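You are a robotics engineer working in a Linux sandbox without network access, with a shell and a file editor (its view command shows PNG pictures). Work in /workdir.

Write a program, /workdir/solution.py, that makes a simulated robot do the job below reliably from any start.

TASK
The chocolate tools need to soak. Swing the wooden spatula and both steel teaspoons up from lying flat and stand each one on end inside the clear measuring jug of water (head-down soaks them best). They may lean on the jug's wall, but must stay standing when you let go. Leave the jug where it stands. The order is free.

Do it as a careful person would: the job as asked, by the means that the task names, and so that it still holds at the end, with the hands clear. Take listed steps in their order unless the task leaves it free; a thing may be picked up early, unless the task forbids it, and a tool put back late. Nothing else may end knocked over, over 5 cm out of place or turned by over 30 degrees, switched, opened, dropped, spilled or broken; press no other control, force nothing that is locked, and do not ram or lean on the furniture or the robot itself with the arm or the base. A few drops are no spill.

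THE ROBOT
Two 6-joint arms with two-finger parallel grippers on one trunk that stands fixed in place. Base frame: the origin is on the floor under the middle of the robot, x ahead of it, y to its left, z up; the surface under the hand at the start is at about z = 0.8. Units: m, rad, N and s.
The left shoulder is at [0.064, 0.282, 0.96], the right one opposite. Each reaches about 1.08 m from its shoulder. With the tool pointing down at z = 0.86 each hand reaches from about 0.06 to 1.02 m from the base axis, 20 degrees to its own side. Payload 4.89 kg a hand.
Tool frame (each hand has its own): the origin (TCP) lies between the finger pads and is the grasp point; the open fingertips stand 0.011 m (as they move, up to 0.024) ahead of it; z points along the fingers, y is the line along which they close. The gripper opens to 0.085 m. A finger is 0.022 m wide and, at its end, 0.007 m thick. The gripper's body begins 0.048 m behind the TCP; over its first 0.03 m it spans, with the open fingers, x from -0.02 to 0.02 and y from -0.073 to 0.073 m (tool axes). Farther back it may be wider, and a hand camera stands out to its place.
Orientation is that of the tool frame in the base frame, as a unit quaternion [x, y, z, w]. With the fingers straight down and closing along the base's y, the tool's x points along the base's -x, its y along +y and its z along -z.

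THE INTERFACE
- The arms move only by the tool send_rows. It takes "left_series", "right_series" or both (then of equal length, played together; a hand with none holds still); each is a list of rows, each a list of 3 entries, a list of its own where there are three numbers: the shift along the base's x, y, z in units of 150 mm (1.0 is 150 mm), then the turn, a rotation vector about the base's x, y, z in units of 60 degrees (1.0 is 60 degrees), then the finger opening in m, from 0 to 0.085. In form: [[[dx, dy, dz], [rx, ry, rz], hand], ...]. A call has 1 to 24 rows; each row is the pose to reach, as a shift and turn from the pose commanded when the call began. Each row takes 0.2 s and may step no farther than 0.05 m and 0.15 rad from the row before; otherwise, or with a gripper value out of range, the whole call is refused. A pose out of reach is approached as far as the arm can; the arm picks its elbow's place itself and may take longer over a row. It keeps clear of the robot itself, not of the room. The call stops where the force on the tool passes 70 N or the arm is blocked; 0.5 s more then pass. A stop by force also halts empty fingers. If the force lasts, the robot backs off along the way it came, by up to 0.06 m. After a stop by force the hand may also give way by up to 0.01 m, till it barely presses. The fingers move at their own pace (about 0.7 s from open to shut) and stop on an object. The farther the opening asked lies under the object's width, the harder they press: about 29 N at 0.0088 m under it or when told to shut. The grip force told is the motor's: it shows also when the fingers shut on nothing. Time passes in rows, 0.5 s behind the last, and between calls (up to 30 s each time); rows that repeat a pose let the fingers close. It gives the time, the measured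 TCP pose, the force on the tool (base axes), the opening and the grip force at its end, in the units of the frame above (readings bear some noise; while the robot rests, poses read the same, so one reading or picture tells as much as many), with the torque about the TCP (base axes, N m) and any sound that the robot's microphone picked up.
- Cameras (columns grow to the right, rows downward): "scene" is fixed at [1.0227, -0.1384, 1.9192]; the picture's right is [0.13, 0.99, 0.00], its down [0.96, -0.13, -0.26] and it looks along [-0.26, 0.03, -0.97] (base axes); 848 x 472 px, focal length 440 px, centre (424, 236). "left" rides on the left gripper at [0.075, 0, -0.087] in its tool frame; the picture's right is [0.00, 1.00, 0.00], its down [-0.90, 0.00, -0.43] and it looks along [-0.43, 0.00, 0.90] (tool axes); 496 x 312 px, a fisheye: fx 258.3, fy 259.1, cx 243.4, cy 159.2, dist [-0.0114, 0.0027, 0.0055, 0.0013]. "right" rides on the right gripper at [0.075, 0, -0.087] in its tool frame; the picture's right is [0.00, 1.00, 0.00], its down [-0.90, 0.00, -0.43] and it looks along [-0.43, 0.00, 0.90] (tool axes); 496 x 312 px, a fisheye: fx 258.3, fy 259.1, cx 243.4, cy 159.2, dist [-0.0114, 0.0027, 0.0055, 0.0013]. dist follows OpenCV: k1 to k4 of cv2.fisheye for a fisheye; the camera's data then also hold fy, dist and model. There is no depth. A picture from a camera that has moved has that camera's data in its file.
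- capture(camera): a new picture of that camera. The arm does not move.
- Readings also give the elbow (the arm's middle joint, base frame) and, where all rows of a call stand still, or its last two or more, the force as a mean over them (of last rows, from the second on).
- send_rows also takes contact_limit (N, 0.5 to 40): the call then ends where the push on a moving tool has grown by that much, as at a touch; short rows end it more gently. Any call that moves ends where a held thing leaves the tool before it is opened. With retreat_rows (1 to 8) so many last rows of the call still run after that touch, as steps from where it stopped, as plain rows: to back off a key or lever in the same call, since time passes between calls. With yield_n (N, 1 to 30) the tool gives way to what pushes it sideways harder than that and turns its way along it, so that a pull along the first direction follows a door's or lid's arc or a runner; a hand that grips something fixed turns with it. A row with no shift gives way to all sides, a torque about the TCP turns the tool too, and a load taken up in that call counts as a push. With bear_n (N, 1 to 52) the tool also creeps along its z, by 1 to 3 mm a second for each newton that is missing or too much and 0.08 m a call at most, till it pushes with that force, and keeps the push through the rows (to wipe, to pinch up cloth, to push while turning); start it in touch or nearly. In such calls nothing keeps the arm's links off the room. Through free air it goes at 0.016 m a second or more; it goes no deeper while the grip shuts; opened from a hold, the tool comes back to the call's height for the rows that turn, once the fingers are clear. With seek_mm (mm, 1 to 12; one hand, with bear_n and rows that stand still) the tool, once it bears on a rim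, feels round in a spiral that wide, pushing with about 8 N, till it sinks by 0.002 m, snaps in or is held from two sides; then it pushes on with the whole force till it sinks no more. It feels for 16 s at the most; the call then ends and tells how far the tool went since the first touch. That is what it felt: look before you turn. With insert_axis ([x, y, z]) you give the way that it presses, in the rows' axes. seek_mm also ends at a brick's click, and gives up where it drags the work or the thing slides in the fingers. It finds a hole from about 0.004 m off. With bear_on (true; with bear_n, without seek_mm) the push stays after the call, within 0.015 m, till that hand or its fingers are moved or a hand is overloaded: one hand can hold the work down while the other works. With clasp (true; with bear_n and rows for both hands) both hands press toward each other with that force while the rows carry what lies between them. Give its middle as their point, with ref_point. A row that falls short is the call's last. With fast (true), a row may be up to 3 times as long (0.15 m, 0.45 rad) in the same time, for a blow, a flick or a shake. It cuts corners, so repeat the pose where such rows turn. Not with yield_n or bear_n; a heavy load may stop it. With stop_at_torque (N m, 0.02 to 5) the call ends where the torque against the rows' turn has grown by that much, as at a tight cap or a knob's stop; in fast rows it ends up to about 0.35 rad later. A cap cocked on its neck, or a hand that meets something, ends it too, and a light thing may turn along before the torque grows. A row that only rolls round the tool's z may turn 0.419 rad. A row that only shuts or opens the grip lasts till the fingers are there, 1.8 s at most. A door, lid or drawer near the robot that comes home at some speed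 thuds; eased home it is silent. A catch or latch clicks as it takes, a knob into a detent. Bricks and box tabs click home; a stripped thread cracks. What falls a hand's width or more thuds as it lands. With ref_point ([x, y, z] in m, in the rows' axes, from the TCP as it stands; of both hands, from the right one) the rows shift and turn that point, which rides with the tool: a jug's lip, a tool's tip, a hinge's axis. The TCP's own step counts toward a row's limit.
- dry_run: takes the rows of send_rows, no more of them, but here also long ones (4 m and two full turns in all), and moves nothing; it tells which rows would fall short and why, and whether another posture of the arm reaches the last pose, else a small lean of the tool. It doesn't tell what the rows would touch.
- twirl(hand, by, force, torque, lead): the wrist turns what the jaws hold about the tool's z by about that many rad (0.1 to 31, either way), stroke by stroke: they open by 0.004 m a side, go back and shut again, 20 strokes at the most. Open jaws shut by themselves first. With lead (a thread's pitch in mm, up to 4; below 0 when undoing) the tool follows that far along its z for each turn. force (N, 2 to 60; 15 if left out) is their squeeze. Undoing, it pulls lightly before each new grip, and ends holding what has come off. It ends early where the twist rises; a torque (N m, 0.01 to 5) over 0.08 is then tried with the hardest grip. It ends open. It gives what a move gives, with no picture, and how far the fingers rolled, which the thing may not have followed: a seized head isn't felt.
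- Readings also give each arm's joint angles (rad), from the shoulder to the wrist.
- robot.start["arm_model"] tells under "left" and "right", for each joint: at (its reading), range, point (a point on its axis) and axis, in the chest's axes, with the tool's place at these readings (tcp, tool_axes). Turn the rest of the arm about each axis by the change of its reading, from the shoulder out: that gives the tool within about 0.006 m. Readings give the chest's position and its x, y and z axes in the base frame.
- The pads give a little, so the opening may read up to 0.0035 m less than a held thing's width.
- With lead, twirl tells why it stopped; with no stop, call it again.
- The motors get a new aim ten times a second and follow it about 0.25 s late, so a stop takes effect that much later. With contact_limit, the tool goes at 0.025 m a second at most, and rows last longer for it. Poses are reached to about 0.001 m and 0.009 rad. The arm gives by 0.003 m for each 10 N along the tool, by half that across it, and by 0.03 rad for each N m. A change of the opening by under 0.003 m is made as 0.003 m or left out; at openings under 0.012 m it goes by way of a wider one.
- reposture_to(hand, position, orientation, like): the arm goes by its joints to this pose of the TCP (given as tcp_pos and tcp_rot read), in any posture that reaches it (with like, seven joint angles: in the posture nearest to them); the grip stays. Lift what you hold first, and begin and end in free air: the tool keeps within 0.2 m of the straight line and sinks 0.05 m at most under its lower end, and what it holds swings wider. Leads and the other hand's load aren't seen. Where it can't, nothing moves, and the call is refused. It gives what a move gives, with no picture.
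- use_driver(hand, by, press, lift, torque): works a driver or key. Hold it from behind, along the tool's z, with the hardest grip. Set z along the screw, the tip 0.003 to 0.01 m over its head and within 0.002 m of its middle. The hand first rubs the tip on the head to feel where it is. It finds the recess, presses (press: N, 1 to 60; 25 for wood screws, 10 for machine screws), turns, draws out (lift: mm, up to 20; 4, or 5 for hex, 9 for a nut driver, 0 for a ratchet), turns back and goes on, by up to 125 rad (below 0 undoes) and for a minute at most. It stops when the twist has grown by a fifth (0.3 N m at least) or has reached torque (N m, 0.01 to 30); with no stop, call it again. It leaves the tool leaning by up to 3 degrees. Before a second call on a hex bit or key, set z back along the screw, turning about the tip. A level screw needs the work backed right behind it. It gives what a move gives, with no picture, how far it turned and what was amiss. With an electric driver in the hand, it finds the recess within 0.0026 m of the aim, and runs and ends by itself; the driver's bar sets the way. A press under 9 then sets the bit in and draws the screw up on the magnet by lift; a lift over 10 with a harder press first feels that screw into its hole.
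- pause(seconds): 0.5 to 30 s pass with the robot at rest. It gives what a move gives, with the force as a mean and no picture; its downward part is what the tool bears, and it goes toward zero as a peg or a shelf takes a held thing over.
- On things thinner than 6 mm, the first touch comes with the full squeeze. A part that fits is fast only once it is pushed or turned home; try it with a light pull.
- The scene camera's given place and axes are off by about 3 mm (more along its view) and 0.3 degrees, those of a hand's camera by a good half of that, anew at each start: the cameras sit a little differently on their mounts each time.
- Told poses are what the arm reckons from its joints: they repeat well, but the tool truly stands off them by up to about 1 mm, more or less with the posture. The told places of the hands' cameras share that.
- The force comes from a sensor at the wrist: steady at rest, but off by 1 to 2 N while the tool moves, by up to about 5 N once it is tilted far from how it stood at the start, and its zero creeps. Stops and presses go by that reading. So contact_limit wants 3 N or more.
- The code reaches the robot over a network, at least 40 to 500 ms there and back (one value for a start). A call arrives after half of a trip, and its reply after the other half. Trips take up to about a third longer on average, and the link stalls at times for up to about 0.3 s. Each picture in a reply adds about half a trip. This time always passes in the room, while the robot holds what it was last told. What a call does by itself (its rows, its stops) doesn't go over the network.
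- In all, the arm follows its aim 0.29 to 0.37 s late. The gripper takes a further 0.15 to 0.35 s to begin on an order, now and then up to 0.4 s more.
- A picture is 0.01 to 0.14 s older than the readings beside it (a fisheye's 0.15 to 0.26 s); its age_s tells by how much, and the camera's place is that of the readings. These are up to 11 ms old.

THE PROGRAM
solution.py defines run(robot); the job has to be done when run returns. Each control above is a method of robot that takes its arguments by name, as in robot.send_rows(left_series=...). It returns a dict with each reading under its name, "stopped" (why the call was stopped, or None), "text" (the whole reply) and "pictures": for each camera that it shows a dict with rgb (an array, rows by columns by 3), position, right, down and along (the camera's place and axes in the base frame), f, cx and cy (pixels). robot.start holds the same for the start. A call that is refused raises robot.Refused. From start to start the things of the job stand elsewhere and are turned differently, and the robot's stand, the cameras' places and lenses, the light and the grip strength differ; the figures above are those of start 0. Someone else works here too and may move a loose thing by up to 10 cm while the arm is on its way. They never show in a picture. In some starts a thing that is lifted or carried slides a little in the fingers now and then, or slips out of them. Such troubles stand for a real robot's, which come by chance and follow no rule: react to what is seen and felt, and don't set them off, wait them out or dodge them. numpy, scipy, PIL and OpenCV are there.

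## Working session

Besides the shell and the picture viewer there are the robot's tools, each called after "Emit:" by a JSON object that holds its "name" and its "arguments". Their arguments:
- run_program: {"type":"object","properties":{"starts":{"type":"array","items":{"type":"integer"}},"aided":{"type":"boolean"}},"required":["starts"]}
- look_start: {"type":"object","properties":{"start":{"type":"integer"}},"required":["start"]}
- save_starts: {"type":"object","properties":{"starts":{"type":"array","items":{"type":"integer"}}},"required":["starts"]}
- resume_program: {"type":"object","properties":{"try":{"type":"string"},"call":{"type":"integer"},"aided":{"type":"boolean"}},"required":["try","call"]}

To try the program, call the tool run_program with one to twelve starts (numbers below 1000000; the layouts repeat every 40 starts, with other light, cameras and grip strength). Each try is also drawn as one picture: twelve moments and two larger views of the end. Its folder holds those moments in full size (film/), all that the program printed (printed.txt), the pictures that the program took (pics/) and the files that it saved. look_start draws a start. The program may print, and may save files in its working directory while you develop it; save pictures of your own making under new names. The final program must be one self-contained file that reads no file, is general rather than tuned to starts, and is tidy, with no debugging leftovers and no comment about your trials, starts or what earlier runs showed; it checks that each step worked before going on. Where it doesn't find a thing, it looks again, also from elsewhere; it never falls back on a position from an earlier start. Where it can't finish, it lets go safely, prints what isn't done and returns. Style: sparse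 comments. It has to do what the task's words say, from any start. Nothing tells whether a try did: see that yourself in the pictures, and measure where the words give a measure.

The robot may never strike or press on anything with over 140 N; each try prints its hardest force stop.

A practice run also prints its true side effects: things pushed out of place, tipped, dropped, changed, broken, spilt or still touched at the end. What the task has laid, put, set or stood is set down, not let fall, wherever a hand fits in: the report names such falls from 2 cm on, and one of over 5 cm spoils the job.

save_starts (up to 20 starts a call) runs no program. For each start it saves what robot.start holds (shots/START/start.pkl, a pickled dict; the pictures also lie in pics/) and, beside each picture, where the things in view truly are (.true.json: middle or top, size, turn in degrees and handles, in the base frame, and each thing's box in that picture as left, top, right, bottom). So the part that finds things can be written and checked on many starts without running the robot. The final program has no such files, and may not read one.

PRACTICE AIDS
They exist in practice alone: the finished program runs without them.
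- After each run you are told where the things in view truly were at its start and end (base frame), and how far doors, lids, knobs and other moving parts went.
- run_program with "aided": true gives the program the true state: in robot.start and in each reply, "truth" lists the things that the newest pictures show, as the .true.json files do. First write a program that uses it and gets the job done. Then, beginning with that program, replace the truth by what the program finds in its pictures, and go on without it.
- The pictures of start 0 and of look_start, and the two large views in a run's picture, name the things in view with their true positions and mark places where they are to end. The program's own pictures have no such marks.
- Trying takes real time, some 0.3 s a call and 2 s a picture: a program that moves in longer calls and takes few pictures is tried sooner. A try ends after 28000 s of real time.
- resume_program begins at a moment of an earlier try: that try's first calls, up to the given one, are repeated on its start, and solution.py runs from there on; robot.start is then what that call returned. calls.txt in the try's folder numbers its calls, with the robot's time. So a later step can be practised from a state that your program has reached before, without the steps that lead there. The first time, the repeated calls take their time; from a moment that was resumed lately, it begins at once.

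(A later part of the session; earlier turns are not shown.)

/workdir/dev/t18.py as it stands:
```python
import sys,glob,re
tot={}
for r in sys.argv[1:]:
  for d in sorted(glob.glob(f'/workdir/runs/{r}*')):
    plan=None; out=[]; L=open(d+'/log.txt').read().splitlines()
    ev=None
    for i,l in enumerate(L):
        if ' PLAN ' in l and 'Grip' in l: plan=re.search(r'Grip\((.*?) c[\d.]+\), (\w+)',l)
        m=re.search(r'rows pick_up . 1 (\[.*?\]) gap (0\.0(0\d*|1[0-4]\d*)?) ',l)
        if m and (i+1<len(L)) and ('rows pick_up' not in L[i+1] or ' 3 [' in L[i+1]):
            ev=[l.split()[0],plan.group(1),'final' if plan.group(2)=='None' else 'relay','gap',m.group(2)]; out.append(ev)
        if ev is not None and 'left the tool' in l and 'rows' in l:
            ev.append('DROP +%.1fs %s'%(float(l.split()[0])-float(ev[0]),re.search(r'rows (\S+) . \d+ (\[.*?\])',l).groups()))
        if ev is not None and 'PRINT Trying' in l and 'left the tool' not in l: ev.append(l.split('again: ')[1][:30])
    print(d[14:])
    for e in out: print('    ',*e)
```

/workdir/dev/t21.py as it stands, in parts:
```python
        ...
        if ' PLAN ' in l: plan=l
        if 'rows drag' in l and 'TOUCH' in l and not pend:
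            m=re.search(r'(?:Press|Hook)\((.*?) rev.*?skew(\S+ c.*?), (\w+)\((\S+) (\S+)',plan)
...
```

```bash
cd /workdir; python dev/t21.py 021; python dev/t18.py 021_start139; grep "PLAN\|PRINT\|SURVEY\|SPOT_AG\|scene survey\|TOUCH\|FIND_SLIP\|STAND\|PIC.*put_in" runs/021_start139/log.txt | sed 's/W\[.*//; s/ F \[.*\]//' | cut -c1-200 | awk '$1>330 && $1<1260'
```

```text
021_start139
     214.1 right u0.003 tilt25 rev1 skew0 relay gap 0.0064
     255.9 right u-0.033 tilt56 rev0 skew0 final gap 0.008 DROP +5.9s ('put_in/look_at_jug/go', '[0.7481, -0.3192, 0.9566]')
     298.3 left u-0.003 tilt0 rev0 skew0 relay gap 0.0068
     335.3 left u-0.033 tilt56 rev0 skew0 final gap 0.008 DROP +7.9s ('put_in/look_at_jug/go', '[0.7488, 0.0543, 1.0583]')
     377.8 right u-0.033 tilt51 rev0 skew0 final gap 0.0084 the teaspoon does not get down
     556.2 right u-0.003 tilt0 rev0 skew0 relay gap 0.0064
     591.3 right u-0.033 tilt56 rev0 skew0 final gap 0.0084 DROP +6.3s ('put_in/look_at_jug/go', '[0.7227, -0.4048, 0.9771]')
     631.0 right u-0.033 tilt51 rev0 skew0 final gap 0.0084
     703.0 left u-0.003 tilt0 rev0 skew10 relay gap 0.0064 lost the teaspoon
     745.4 left u0.003 tilt-15 rev0 skew0 relay gap 0.0068 DROP +4.0s ('pick_up', '[0.9159, 0.1132, 0.9264]') the fingers did not meet the t the fingers did not meet the t the fingers did not meet the t
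     972.0 left u0.003 tilt56 rev1 skew10 relay gap 0.006
     1015.3 right u-0.033 tilt51 rev0 skew0 final gap 0.008 DROP +1.9s ('pick_up', '[0.6755, 0.1229, 0.8533]')
     1056.8 right u-0.033 tilt51 rev0 skew0 final gap 0.008 the teaspoon does not get down
     1247.6 right u-0.033 tilt51 rev0 skew0 final gap 0.008
     1405.7 right u-0.035 tilt50 rev0 skew0 final gap 0.012
 332.4   rows pick_up l 17 [0.7336, 0.2687, 0.8226] gap 0.0296 TOUCH 
 339.1 STAND stand(side330 [ 0.7537 -0.0905  0.9238] z[ 0.41 -0.23 -0.88] c0.05) 0.0s
 343.2 PRINT Trying again: the left hand did not arrive (stopped in row 13 (left hand): the held thing left the tool; the commanded pose is now the measured one)
 351.0 PIC 16 scene survey L[0.852, 0.065, 0.807] y149 t18 z[0.796, 0.819] J[0.731, -0.095, 0.872] y-124 t0 z[0.8, 0.945] R[0.744, -0.379, 0.808] y133 t176 z[0.797, 0.819] 
 351.0 SURVEY teaspoon(0.743 -0.378 y127 s0.68) 10.6s
 351.0 PLAN [Grip(right u-0.033 tilt51 rev0 skew0 c0.00), None] 0.0s
 364.2 SPOT_AGAIN teaspoon(0.743 -0.374 y133 s0.71) 2.5s
 374.9   rows pick_up r 17 [0.7728, -0.4068, 0.8234] gap 0.03 TOUCH 
 381.5 STAND stand(side10 [ 0.7586 -0.0776  0.9218] z[ 0.51  0.09 -0.86] c0.13) 0.0s
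 387.0 PIC 18 right put_in/look_at_jug L[0.852, 0.065, 0.807] y149 t18 z[0.796, 0.819] J[0.731, -0.095, 0.872] y-124 t0 z[0.8, 0.945] R[0.715, -0.167, 1.043] y-170 t118 z[0.978, 1.109] 
 387.0 FIND_SLIP [-0.001, 0.24] 0.0s
 387.0 STAND stand(side10 [ 0.7583 -0.0787  0.9256] z[ 0.32  0.06 -0.94] c0.05) 0.0s
 407.4 STAND stand(side150 [ 0.7192 -0.0718  0.9256] z[-0.29  0.16 -0.94] c0.05) 0.0s
 414.7 PIC 19 right put_in/look_at_jug L[0.852, 0.065, 0.807] y149 t18 z[0.796, 0.819] J[0.731, -0.095, 0.872] y-124 t0 z[0.8, 0.945] R[0.727, -0.169, 1.06] y-30 t116 z[0.994, 1.126] 
 414.7 FIND_SLIP [-0.002, 0.358] 0.0s
 414.7 STAND stand(side220 [ 0.7215 -0.0995  0.9267] z[-0.17 -0.14 -0.98] c0.05) 0.0s
 444.4 STAND stand(side160 [ 0.7174 -0.0765  0.9267] z[-0.2   0.07 -0.98] c0.05) 0.0s
 457.9 PIC 20 right put_in/look_at_jug L[0.852, 0.065, 0.807] y149 t18 z[0.796, 0.819] J[0.731, -0.095, 0.872] y-124 t0 z[0.8, 0.945] R[0.739, -0.17, 1.071] y-21 t115 z[1.005, 1.138] 
 457.9 FIND_SLIP [-0.004, 0.358] 0.0s
 457.9 STAND stand(side160 [ 0.7184 -0.076   0.9244] z[-0.2   0.07 -0.98] c0.06) 0.0s
 478.1 STAND stand(side310 [ 0.7551 -0.1017  0.9244] z[ 0.14 -0.17 -0.98] c0.06) 0.0s
 488.3 PIC 21 right put_in/look_at_jug L[0.852, 0.065, 0.807] y149 t18 z[0.796, 0.819] J[0.731, -0.095, 0.872] y-124 t0 z[0.8, 0.945] R[0.757, -0.001, 1.072] y150 t114 z[1.005, 1.138] 
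 488.3 FIND_SLIP [-0.004, 0.358] 0.0s
 488.3 STAND stand(side310 [ 0.7545 -0.0965  0.9253] z[ 0.14 -0.17 -0.98] c0.05) 0.0s
 508.7 PRINT Trying again: the teaspoon does not get down to the jug's floor
 519.3   rows clear_hands/withdraw/lay_down/set_down r 19 [0.7741, -0.4074, 0.8237] gap 0.006 TOUCH 
 528.9 PIC 22 scene survey L[0.852, 0.065, 0.807] y149 t18 z[0.796, 0.819] J[0.731, -0.095, 0.872] y-124 t0 z[0.8, 0.945] R[0.768, -0.4, 0.808] y133 t176 z[0.797, 0.819] 
 528.9 SURVEY teaspoon(0.767 -0.399 y134 s0.70) 12.1s
 528.9 PLAN [Grip(right u-0.003 tilt0 rev0 skew0 c0.04), teaspoon(0.697 -0.480 y120 s1.00)] 0.9s
 542.8 SPOT_AGAIN teaspoon(0.767 -0.397 y133 s0.73) 2.3s
 553.3   rows pick_up r 17 [0.7687, -0.3993, 0.8236] gap 0.0304 TOUCH 
 568.8   rows lay_down/set_down r 19 [0.6989, -0.4832, 0.8242] gap 0.0064 TOUCH 
 573.2 PLAN [Grip(right u-0.033 tilt56 rev0 skew0 c0.03), None] 0.0s
 577.9 SPOT_AGAIN teaspoon(0.699 -0.479 y120 s0.71) 2.2s
 588.4   rows pick_up r 17 [0.7219, -0.5197, 0.8223] gap 0.0296 TOUCH 
 595.1 STAND stand(side10 [ 0.7578 -0.0755  0.9238] z[ 0.46  0.08 -0.88] c0.05) 0.0s
 597.6 PRINT Trying again: the right hand did not arrive (stopped in row 6 (right hand): the held thing left the tool; the commanded pose is now the measured one)
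 604.1 PIC 25 scene survey L[0.852, 0.065, 0.807] y149 t18 z[0.796, 0.819] J[0.731, -0.095, 0.872] y-124 t0 z[0.8, 0.945] R[0.721, -0.439, 0.808] y127 t176 z[0.797, 0.819] 
 604.1 SURVEY teaspoon(0.720 -0.438 y128 s0.69) 10.8s
 604.1 PLAN [Grip(right u-0.033 tilt51 rev0 skew0 c0.00), None] 0.0s
 616.9 SPOT_AGAIN teaspoon(0.720 -0.435 y127 s0.71) 2.7s
 628.1   rows pick_up r 17 [0.7471, -0.4702, 0.8234] gap 0.0304 TOUCH 
 634.9 STAND stand(side10 [ 0.7604 -0.075   0.9218] z[ 0.51  0.09 -0.86] c0.13) 0.0s
 640.3 PIC 27 right put_in/look_at_jug L[0.852, 0.065, 0.807] y149 t18 z[0.796, 0.819] J[0.731, -0.095, 0.872] y-124 t0 z[0.8, 0.945] R[0.717, -0.164, 1.043] y-169 t118 z[0.977, 1.108] 
 640.3 FIND_SLIP [-0.001, 0.228] 0.0s
 640.3 STAND stand(side10 [ 0.758  -0.0784  0.9253] z[ 0.34  0.06 -0.94] c0.05) 0.0s
 656.4   rows put_in/lower r 23 [0.7579, -0.0782, 0.9143] gap 0.0084 TOUCH 
 657.7 PIC 28 right put_in/lower L[0.852, 0.065, 0.807] y149 t18 z[0.796, 0.819] J[0.731, -0.095, 0.872] y-124 t0 z[0.8, 0.945] R[0.76, -0.078, 0.872] y-170 t106 z[0.803, 0.941] 
 668.8 PIC 29 right put_in/let_go/look_at_jug L[0.852, 0.065, 0.807] y149 t18 z[0.796, 0.819] J[0.731, -0.095, 0.872] y-124 t0 z[0.8, 0.945] R[0.77, -0.077, 0.869] y-171 t114 z[0.802, 0.936] 
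 668.8 FIND_STANDING [0.198, 0.881] 0.0s
 675.3 PIC 30 scene survey L[0.852, 0.065, 0.807] y149 t18 z[0.796, 0.819] J[0.731, -0.095, 0.872] y-124 t0 z[0.8, 0.945] R[0.77, -0.077, 0.869] y-171 t114 z[0.802, 0.936] 
 675.3 SURVEY teaspoon(0.849 0.065 y148 s0.68) 8.1s
 675.3 PLAN [Grip(left u-0.003 tilt0 rev0 skew10 c0.11), teaspoon(0.697 0.160 y60 s1.00)] 1.6s
 689.1 SPOT_AGAIN teaspoon(0.852 0.064 y148 s0.74) 2.5s
 700.1   rows pick_up l 17 [0.8547, 0.0619, 0.8239] gap 0.0304 TOUCH 
 706.8 PRINT Trying again: lost the teaspoon
 714.7 PIC 32 scene survey L[0.916, 0.115, 0.807] y116 t18 z[0.796, 0.819] J[0.731, -0.095, 0.872] y-124 t0 z[0.8, 0.945] R[0.77, -0.077, 0.869] y-171 t114 z[0.802, 0.936] 
 714.7 SURVEY teaspoon(0.913 0.117 y116 s0.72) 9.4s
 714.7 PLAN [Grip(left u0.003 tilt-15 rev0 skew0 c0.10), teaspoon(0.697 0.200 y60 s1.00)] 1.9s
 730.9 SPOT_AGAIN teaspoon(0.915 0.114 y116 s0.72) 2.3s
 742.4   rows pick_up l 17 [0.9161, 0.113, 0.8259] gap 0.0304 TOUCH 
 749.4 PRINT Trying again: the left hand did not arrive (stopped in row 3 (left hand): the held thing left the tool; the commanded pose is now the measured one)
 757.3 PIC 34 scene survey L[0.923, 0.044, 0.807] y91 t7 z[0.798, 0.816] J[0.731, -0.095, 0.872] y-124 t0 z[0.8, 0.945] R[0.77, -0.077, 0.869] y-171 t114 z[0.802, 0.936] 
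 757.3 SURVEY teaspoon(0.922 0.043 y91 s0.70) 11.7s
 757.3 PLAN [Grip(right u-0.033 tilt56 rev0 skew0 c2.37), None] 1.6s
 774.4 SPOT_AGAIN teaspoon(0.924 0.048 y91 s0.65) 2.6s
 785.7   rows pick_up r 17 [0.9255, 0.001, 0.827] gap 0.03 TOUCH 
 785.7 PRINT Trying again: the fingers did not meet the table
 795.5 PIC 36 scene survey L[0.922, 0.044, 0.807] y91 t7 z[0.798, 0.816] J[0.731, -0.095, 0.872] y-124 t0 z[0.8, 0.945] R[0.77, -0.077, 0.869] y-171 t114 z[0.802, 0.936] 
 795.5 SURVEY teaspoon(0.922 0.043 y91 s0.67) 10.1s
 795.5 PLAN [Grip(right u-0.033 tilt51 rev0 skew0 c2.45), None] 3.1s
 813.6 SPOT_AGAIN teaspoon(0.924 0.046 y90 s0.67) 2.4s
 823.8   rows pick_up r 17 [0.9243, 0.0015, 0.8281] gap 0.0304 TOUCH 
 823.8 PRINT Trying again: the fingers did not meet the table
 833.5 PIC 38 scene survey L[0.922, 0.044, 0.807] y91 t7 z[0.798, 0.816] J[0.731, -0.095, 0.872] y-124 t0 z[0.8, 0.945] R[0.77, -0.077, 0.869] y-171 t114 z[0.802, 0.936] 
 833.5 SURVEY teaspoon(0.922 0.043 y91 s0.66) 7.9s
 833.5 PLAN [Grip(right u-0.033 tilt56 rev0 skew0 c2.96), None] 2.2s
 848.5 SPOT_AGAIN teaspoon(0.924 0.047 y91 s0.61) 2.3s
 858.4   rows pick_up r 17 [0.9247, 0.0007, 0.8287] gap 0.0304 TOUCH 
 858.4 PRINT Trying again: the fingers did not meet the table
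 868.1 PIC 40 scene survey L[0.922, 0.044, 0.807] y91 t7 z[0.798, 0.816] J[0.731, -0.095, 0.872] y-124 t0 z[0.8, 0.945] R[0.77, -0.077, 0.869] y-171 t114 z[0.802, 0.936] 
 868.1 SURVEY teaspoon(0.922 0.043 y91 s0.66) 10.0s
 868.1 PLAN [Hook(left u0.046 tilt35 rev0 skew-72 c0.23) beside 0.000, teaspoon(0.922 0.093 y91 s1.00)] 2.7s
 888.4 SPOT_AGAIN None 2.0s
 898.1 SPOT_AGAIN teaspoon(0.924 0.043 y92 s0.60) 2.3s
 898.1 PLAN [Hook(left u0.046 tilt48 rev0 skew-144 c0.32) beside 0.000, teaspoon(0.924 0.093 y92 s1.00)] 2.8s
 912.6 SPOT_AGAIN teaspoon(0.924 0.047 y91 s0.57) 2.4s
 923.6   rows _drag/drag l 19 [0.9165, 0.0971, 0.8293] gap 0.0 TOUCH 
 939.2 PIC 44 scene survey L[0.922, 0.089, 0.807] y91 t8 z[0.798, 0.816] J[0.731, -0.095, 0.872] y-124 t0 z[0.8, 0.945] R[0.77, -0.077, 0.869] y-171 t114 z[0.802, 0.936] 
 939.2 SURVEY teaspoon(0.922 0.089 y91 s0.73) 8.9s
 939.2 PLAN [Grip(left u0.003 tilt56 rev1 skew10 c0.49), teaspoon(0.697 0.160 y60 s1.00)] 2.0s
 954.7 SPOT_AGAIN teaspoon(0.925 0.090 y90 s0.64) 2.3s
 965.6   rows pick_up l 17 [0.9231, 0.1052, 0.8216] gap 0.0452 TOUCH 
 985.1   rows lay_down/set_down l 18 [0.7051, 0.175, 0.8232] gap 0.006 TOUCH 
 989.8 PLAN [Grip(right u-0.033 tilt51 rev0 skew0 c0.60), None] 0.0s
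1001.3 SPOT_AGAIN teaspoon(0.698 0.161 y59 s0.75) 2.5s
1012.4   rows pick_up r 17 [0.6754, 0.1228, 0.8234] gap 0.0296 TOUCH 
1017.2 PRINT Trying again: the right hand did not arrive (stopped in row 3 (right hand): the held thing left the tool; the commanded pose is now the measured one)
1028.0 PIC 47 scene survey L[0.696, 0.156, 0.807] y59 t5 z[0.799, 0.815] J[0.731, -0.095, 0.872] y-124 t0 z[0.8, 0.945] R[0.77, -0.077, 0.869] y-171 t114 z[0.802, 0.936] 
1028.0 SURVEY teaspoon(0.694 0.155 y59 s0.67) 9.9s
1028.0 PLAN [Grip(right u-0.033 tilt51 rev0 skew0 c0.60), None] 0.0s
1043.0 SPOT_AGAIN teaspoon(0.697 0.158 y59 s0.74) 2.5s
1053.9   rows pick_up r 17 [0.6743, 0.1194, 0.8232] gap 0.03 TOUCH 
1060.7 STAND stand(side130 [ 0.7236 -0.0652  0.9218] z[-0.33  0.39 -0.86] c0.15) 0.0s
1072.5 PIC 49 right put_in/look_at_jug L[0.697, -0.158, 1.046] y-49 t62 z[0.981, 1.111] J[0.731, -0.095, 0.872] y-124 t0 z[0.8, 0.945] R[0.77, -0.077, 0.869] y-171 t114 z[0.802, 0.936] 
1072.5 FIND_SLIP [0.0, 0.137] 0.0s
1072.5 STAND stand(side130 [ 0.7262 -0.0692  0.9248] z[-0.27  0.33 -0.91] c0.06) 0.0s
1092.7 STAND stand(side260 [ 0.7346 -0.1072  0.9247] z[-0.07 -0.39 -0.92] c0.24) 0.0s
1104.1 PIC 50 right put_in/look_at_jug L[0.666, -0.039, 1.055] y81 t62 z[0.99, 1.121] J[0.731, -0.095, 0.872] y-124 t0 z[0.8, 0.945] R[0.769, -0.077, 0.869] y-171 t114 z[0.802, 0.936] 
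1104.1 FIND_SLIP [-0.001, 0.12] 0.0s
1104.1 STAND stand(side270 [ 0.7393 -0.0981  0.9236] z[-0.   -0.44 -0.9 ] c0.28) 0.0s
1124.6 STAND stand(side80 [ 0.7426 -0.0604  0.9236] z[ 0.08  0.43 -0.9 ] c3.43) 0.0s
1134.0 PIC 51 right put_in/look_at_jug L[0.813, -0.121, 1.058] y-100 t63 z[0.992, 1.123] J[0.731, -0.095, 0.872] y-124 t0 z[0.8, 0.945] R[0.769, -0.077, 0.869] y-171 t114 z[0.802, 0.936] 
1134.0 FIND_SLIP [0.0, 0.226] 0.0s
1134.0 STAND stand(side210 [ 0.7177 -0.0961  0.9266] z[-0.27 -0.15 -0.95] c1.70) 0.0s
1162.2 STAND stand(side80 [ 0.7432 -0.0628  0.9268] z[ 0.06  0.34 -0.94] c3.43) 0.0s
1173.7 PIC 52 right put_in/look_at_jug L[0.814, -0.121, 1.071] y-100 t65 z[1.004, 1.137] J[0.731, -0.095, 0.872] y-124 t0 z[0.8, 0.945] R[0.769, -0.077, 0.869] y-171 t114 z[0.802, 0.936] 
1173.7 FIND_SLIP [-0.0, 0.353] 0.0s
1173.7 STAND stand(side80 [ 0.7434 -0.0601  0.9287] z[ 0.04  0.22 -0.98] c3.42) 0.0s
1193.8 PRINT Trying again: the teaspoon does not get down to the jug's floor
1209.8   rows clear_hands/withdraw/lay_down/set_down r 19 [0.6742, 0.1189, 0.825] gap 0.0064 TOUCH 
1221.5 PIC 53 scene survey L[0.681, 0.13, 0.807] y59 t0 z[0.8, 0.814] J[0.732, -0.095, 0.872] y-123 t0 z[0.8, 0.945] R[0.773, -0.076, 0.87] y-168 t112 z[0.802, 0.938] 
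1221.5 SURVEY teaspoon(0.679 0.129 y59 s0.66) 8.4s
1221.5 PLAN [Grip(right u-0.033 tilt51 rev0 skew0 c0.60), None] 0.0s
1234.0 SPOT_AGAIN teaspoon(0.682 0.132 y59 s0.77) 2.4s
1244.7   rows pick_up r 17 [0.6593, 0.0943, 0.8232] gap 0.03 TOUCH 
1251.3 STAND stand(side130 [ 0.7257 -0.0671  0.9218] z[-0.33  0.39 -0.86] c0.15) 0.0s
```

```bash
cd /workdir; grep "put_in\|FIND_JUG" runs/021_start139/log.txt | grep -v PIC | awk '($1>380 && $1<510) || ($1>1060 && $1<1320)' | grep -v "look_at_jug/go" | cut -c1-150; sed -i 's/rows drag/drag . 1/; s/if .drag . 1. in l and/if re.search(r"drag . 1",l) and/' dev/t21.py; python dev/t21.py 021
```

```text
 387.0 FIND_JUG jug(0.737 -0.082 y234 s0.56) 0.1s
 389.8   rows put_in/go r 4 [0.7585, -0.078, 1.0941] gap 0.0084 F [-0.2, -1.2, 0.1]  
 397.2   rows put_in/lower r 8 [0.7585, -0.0791, 0.9422] gap 0.0084 F [-0.8, -2.1, -0.8]  
 403.5   rows put_in/lower r 24 [0.7586, -0.0789, 0.9113] gap 0.008 F [0.3, -0.4, 0.4]  
 407.4   rows put_in r 13 [0.7579, -0.0786, 1.0943] gap 0.008 F [-0.4, -1.2, -0.9]  
 414.7 FIND_JUG jug(0.739 -0.084 y246 s0.63) 0.1s
 421.5   rows put_in/go r 24 [0.7223, -0.1314, 1.0965] gap 0.0076 F [0.6, 0.1, 1.0]  
 427.2   rows put_in/go r 22 [0.7213, -0.0996, 1.0962] gap 0.0076 F [1.2, 0.1, 0.7]  
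 434.6   rows put_in/lower r 8 [0.7215, -0.1, 0.9423] gap 0.0072 F [0.7, -0.3, 0.2]  
 440.5   rows put_in/lower r 23 [0.7221, -0.0996, 0.9125] gap 0.0072 F [0.2, 0.2, 0.9]  
 444.4   rows put_in r 13 [0.7213, -0.099, 1.0953] gap 0.0072 F [0.4, 0.6, 0.9]  
 457.9 FIND_JUG jug(0.740 -0.084 y243 s0.62) 0.1s
 460.7   rows put_in/go r 4 [0.7177, -0.0757, 1.0933] gap 0.0072 F [0.5, -0.3, 0.7]  
 468.2   rows put_in/lower r 8 [0.7188, -0.0766, 0.9401] gap 0.0072 F [0.3, 0.6, 0.9]  
 474.2   rows put_in/lower r 23 [0.7183, -0.0763, 0.9107] gap 0.0072 F [0.5, 0.1, 0.7]  
 478.1   rows put_in r 13 [0.7186, -0.0759, 1.0935] gap 0.0072 F [-0.5, -0.2, -0.4]  
 488.3 FIND_JUG jug(0.740 -0.079 y54 s0.58) 0.1s
 491.3   rows put_in/go r 5 [0.7536, -0.0965, 1.0944] gap 0.0072 F [0.2, -0.7, 0.7]  
 498.7   rows put_in/lower r 8 [0.7551, -0.0963, 0.9413] gap 0.0068 F [0.5, -1.0, 1.0]  
 504.8   rows put_in/lower r 24 [0.7547, -0.0967, 0.9116] gap 0.0068 F [1.2, -0.7, 0.6]  
 508.7   rows put_in r 13 [0.754, -0.0965, 1.0944] gap 0.0068 F [0.8, -0.9, 0.7]  
1072.5 FIND_JUG jug(0.739 -0.084 y243 s0.58) 0.1s
1075.3   rows put_in/go r 4 [0.7259, -0.0691, 1.0939] gap 0.0076 F [-0.3, 0.0, -0.4]  
1082.7   rows put_in/lower r 8 [0.726, -0.0688, 0.9407] gap 0.0076 F [0.6, 1.2, 0.7]  
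1088.8   rows put_in/lower r 24 [0.7268, -0.0692, 0.9111] gap 0.0076 F [0.5, 0.6, 0.4]  
1092.7   rows put_in r 13 [0.7256, -0.0693, 1.0933] gap 0.0076 F [0.0, 0.5, -0.2]  
1104.1 FIND_JUG jug(0.739 -0.079 y237 s0.55) 0.1s
1107.1   rows put_in/go r 5 [0.7385, -0.0979, 1.0923] gap 0.0076 F [-0.2, 0.6, 2.1]  
1114.5   rows put_in/lower r 8 [0.7393, -0.0982, 0.9396] gap 0.0076 F [0.9, 0.6, 2.5]  
1120.6   rows put_in/lower r 24 [0.7394, -0.0982, 0.9094] gap 0.0072 F [0.4, -0.7, 2.5]  
1124.6   rows put_in r 13 [0.7396, -0.098, 1.0922] gap 0.0072 F [-0.1, 0.2, 1.6]  
1134.0 FIND_JUG jug(0.740 -0.083 y237 s0.55) 0.1s
1140.9   rows put_in/go r 24 [0.7516, -0.1058, 1.0949] gap 0.0072 F [0.3, 0.1, 0.4]  
1144.8   rows put_in/go r 13 [0.7172, -0.0963, 1.0947] gap 0.0072 F [0.0, 0.5, 0.8]  
1152.1   rows put_in/lower r 8 [0.7177, -0.096, 0.9426] gap 0.0072 F [0.0, 0.2, 1.2]  
1158.3   rows put_in/lower r 24 [0.7181, -0.0956, 0.9134] gap 0.0072 F [1.2, 0.5, 2.4]  
1162.2   rows put_in r 13 [0.7172, -0.0969, 1.0955] gap 0.0068 F [-0.3, 0.1, 0.3]  
1173.7 FIND_JUG jug(0.739 -0.083 y237 s0.54) 0.1s
1176.5   rows put_in/go r 4 [0.7429, -0.0606, 1.0973] gap 0.0068 F [0.6, -0.1, 0.1]  
1183.8   rows put_in/lower r 8 [0.7445, -0.0603, 0.9449] gap 0.0068 F [0.0, -0.9, 0.1]  
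1189.9   rows put_in/lower r 24 [0.743, -0.0604, 0.9151] gap 0.0068 F [0.5, -1.5, 0.6]  
1193.8   rows put_in r 13 [0.743, -0.0594, 1.0968] gap 0.0064 F [-0.1, 0.2, -0.2]  
1221.5 FIND_JUG jug(0.740 -0.084 y237 s0.62) 0.1s
1263.2 FIND_JUG jug(0.740 -0.083 y246 s0.57) 0.1s
1266.0   rows put_in/go r 4 [0.7278, -0.0691, 1.0938] gap 0.0076 F [-0.3, 0.3, 0.8]  
1273.5   rows put_in/lower r 8 [0.7281, -0.069, 0.9413] gap 0.0076 F [-0.5, 1.0, 0.0]  
1280.0   rows put_in/lower r 24 [0.7281, -0.0689, 0.9126] gap 0.0076 F [-0.3, 1.3, 1.2] TOUCH 
1283.0   rows put_in/let_go r 1 [0.7281, -0.0689, 0.9126] gap 0.0076 F [-0.2, 1.1, 0.9]  
1284.6   rows put_in/let_go r 1 [0.7281, -0.0689, 0.9126] gap 0.0164 F [-0.3, 0.9, 0.8]  
1286.7   rows put_in/let_go r 4 [0.7363, -0.0799, 0.9702] gap 0.0164 F [0.9, 0.7, 0.2]  
1288.5   rows put_in/let_go r 3 [0.7362, -0.0795, 1.03] gap 0.0164 F [0.1, 1.2, 0.1]  
1292.0 FIND_JUG jug(0.740 -0.082 y237 s0.59) 0.1s
1302.1 FIND_JUG jug(0.740 -0.084 y237 s0.60) 0.1s
021_start120  teaspoon left u0.005 tilt35 skew108 c0.71) beside 0.024 | yaw -149 t 0 dir 154 moved 36 mm turned -1 0.8259
021_start120  teaspoon left u-0.025 tilt35 skew96 c0.71) beside 0.024 | yaw -150 t 18 dir 153 moved 33 mm turned 23 0.8258
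021_start120  teaspoon left u0.005 tilt35 skew84 c0.71) beside -0.024 | yaw -127 t 18 dir -32 moved 53 mm turned -10 0.826
021_start120  teaspoon left u0.005 tilt35 skew84 c0.71) beside 0.024 | yaw -137 t 13 dir 154 moved 37 mm turned -3 0.8259
021_start120  spatula left u0.030 tilt15 skew0 c0.58) beside -0.024 | yaw -145 t 0 dir -31 moved 45 mm turned 4 0.8257
021_start120  spatula left u-0.060 tilt15 skew0 c0.58) beside -0.024 | yaw -141 t 0 dir -32 moved 26 mm turned -16 0.8258
021_start121  teaspoon left u0.005 tilt48 skew96 c1.26) beside 0.024 | yaw -124 t 0 dir 178 moved 48 mm turned 3 0.8237
021_start121  teaspoon left u-0.025 tilt48 skew132 c1.02) beside 0.024 | yaw -121 t 18 dir 177 moved 39 mm turned 33 0.8233
021_start121  teaspoon right u0.005 tilt35 skew-72 c0.71) beside -0.024 | yaw 146 t 0 dir -156 moved 40 mm turned 2 0.8264
021_start121  teaspoon right u0.005 tilt15 skew-48 c0.58) beside 0.024 | yaw 148 t 13 dir 94 moved 50 mm turned -8 0.8266
021_start121  spatula left u0.030 tilt15 skew0 c0.58) beside 0.024 | yaw -22 t 0 dir -94 moved 30 mm turned -9 0.8256
021_start121  spatula left u0.030 tilt15 skew0 c0.58) beside -0.024 | yaw -31 t 0 dir 38 moved 35 mm turned 10 0.8254
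021_start122  teaspoon left u0.005 tilt35 skew12 c0.71) beside 0.024 | yaw -63 t 0 dir 179 moved 31 mm turned 22 0.825
021_start122  teaspoon right u-0.025 tilt35 skew96 c0.75) beside 0.024 | yaw -73 t 0 dir -153 moved 33 mm turned 28 0.8256
021_start122  teaspoon right u0.005 tilt35 skew72 c0.71) beside 0.024 | yaw -45 t 18 dir 177 moved 17 mm turned 15 0.8257
021_start122  teaspoon right u-0.025 tilt15 skew0 c0.58) beside -0.024 | yaw -30 t 18 dir 93 moved 20 mm turned -17 0.8259
021_start122  spatula right u-0.060 tilt15 skew-36 c0.64) beside 0.024 | yaw 27 t 0 dir -64 moved 27 mm turned 22 0.8256
021_start122  spatula left u0.030 tilt15 skew-144 c0.59) beside 0.024 | yaw 49 t 0 dir -66 moved 40 mm turned 11 0.8253
021_start124  teaspoon right u-0.025 tilt15 skew0 c0.58) beside 0.024 | yaw 32 t 0 dir -94 moved 15 mm turned 14 0.8267
021_start124  teaspoon left u0.005 tilt15 skew0 c0.58) beside -0.024 | yaw -39 t 0 dir 35 moved 46 mm turned -2 0.8254
021_start124  teaspoon right u0.005 tilt35 skew0 c0.71) beside -0.024 | yaw 46 t 5 dir 148 moved 45 mm turned -30 0.8268
021_start124  teaspoon right u-0.025 tilt15 skew12 c0.58) beside -0.024 | yaw 16 t 13 dir 120 moved 38 mm turned -29 0.8266
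021_start124  spatula left u0.030 tilt15 skew0 c0.58) beside -0.024 | yaw -75 t 0 dir 5 moved 34 mm turned 9 0.8255
021_start124  spatula left u0.030 tilt15 skew0 c0.58) beside 0.024 | yaw -66 t 0 dir -128 moved 32 mm turned -10 0.8254
021_start131  teaspoon right u0.005 tilt35 skew-96 c0.71) beside -0.024 | yaw 162 t 0 dir -146 moved 88 mm turned -2 0.8259
021_start131  teaspoon left u-0.025 tilt15 skew12 c0.58) beside -0.024 | yaw -40 t 0 dir 82 moved 19 mm turned -17 0.8273
021_start131  teaspoon left u0.005 tilt35 skew12 c0.71) beside 0.024 | yaw -57 t 5 dir -179 moved 25 mm turned 18 0.8271
021_start131  teaspoon left u0.005 tilt35 skew0 c0.71) beside -0.024 | yaw -39 t 18 dir 82 moved 26 mm turned -21 0.827
021_start131  spatula left u0.030 tilt15 skew0 c0.58) beside 0.024 | yaw 51 t 0 dir -55 moved 47 mm turned -6 0.8269
021_start131  spatula left u-0.060 tilt15 skew0 c0.58) beside 0.024 | yaw 45 t 0 dir -83 moved 20 mm turned 12 0.8268
021_start139  teaspoon left u0.005 tilt15 skew72 c0.58) beside -0.024 | yaw 175 t 0 dir -122 moved 100 mm turned -4 0.8264
021_start139  teaspoon right u0.005 tilt48 skew-144 c3.10) beside -0.024 | yaw 176 t 0 dir -122 moved 47 mm turned -1 0.8251
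021_start139  teaspoon right u-0.025 tilt48 skew-144 c0.80) beside -0.024 | yaw 175 t 13 dir -123 moved 41 mm turned -30 0.8242
021_start139  teaspoon right u0.005 tilt35 skew-108 c0.71) beside -0.024 | yaw 145 t 13 dir -152 moved 42 mm turned -3 0.8261
021_start139  teaspoon left u0.046 tilt48 skew-144 c0.32) beside 0.000 | yaw 91 t 7 dir 88 moved 45 mm turned 0 0.8293
021_start139  spatula left u0.030 tilt15 skew-12 c0.58) beside -0.024 | yaw 1 t 0 dir 62 moved 28 mm turned 9 0.8263
021_start139  spatula left u0.030 tilt15 skew-24 c0.58) beside 0.024 | yaw 10 t 0 dir -62 moved 47 mm turned -5 0.8264
```

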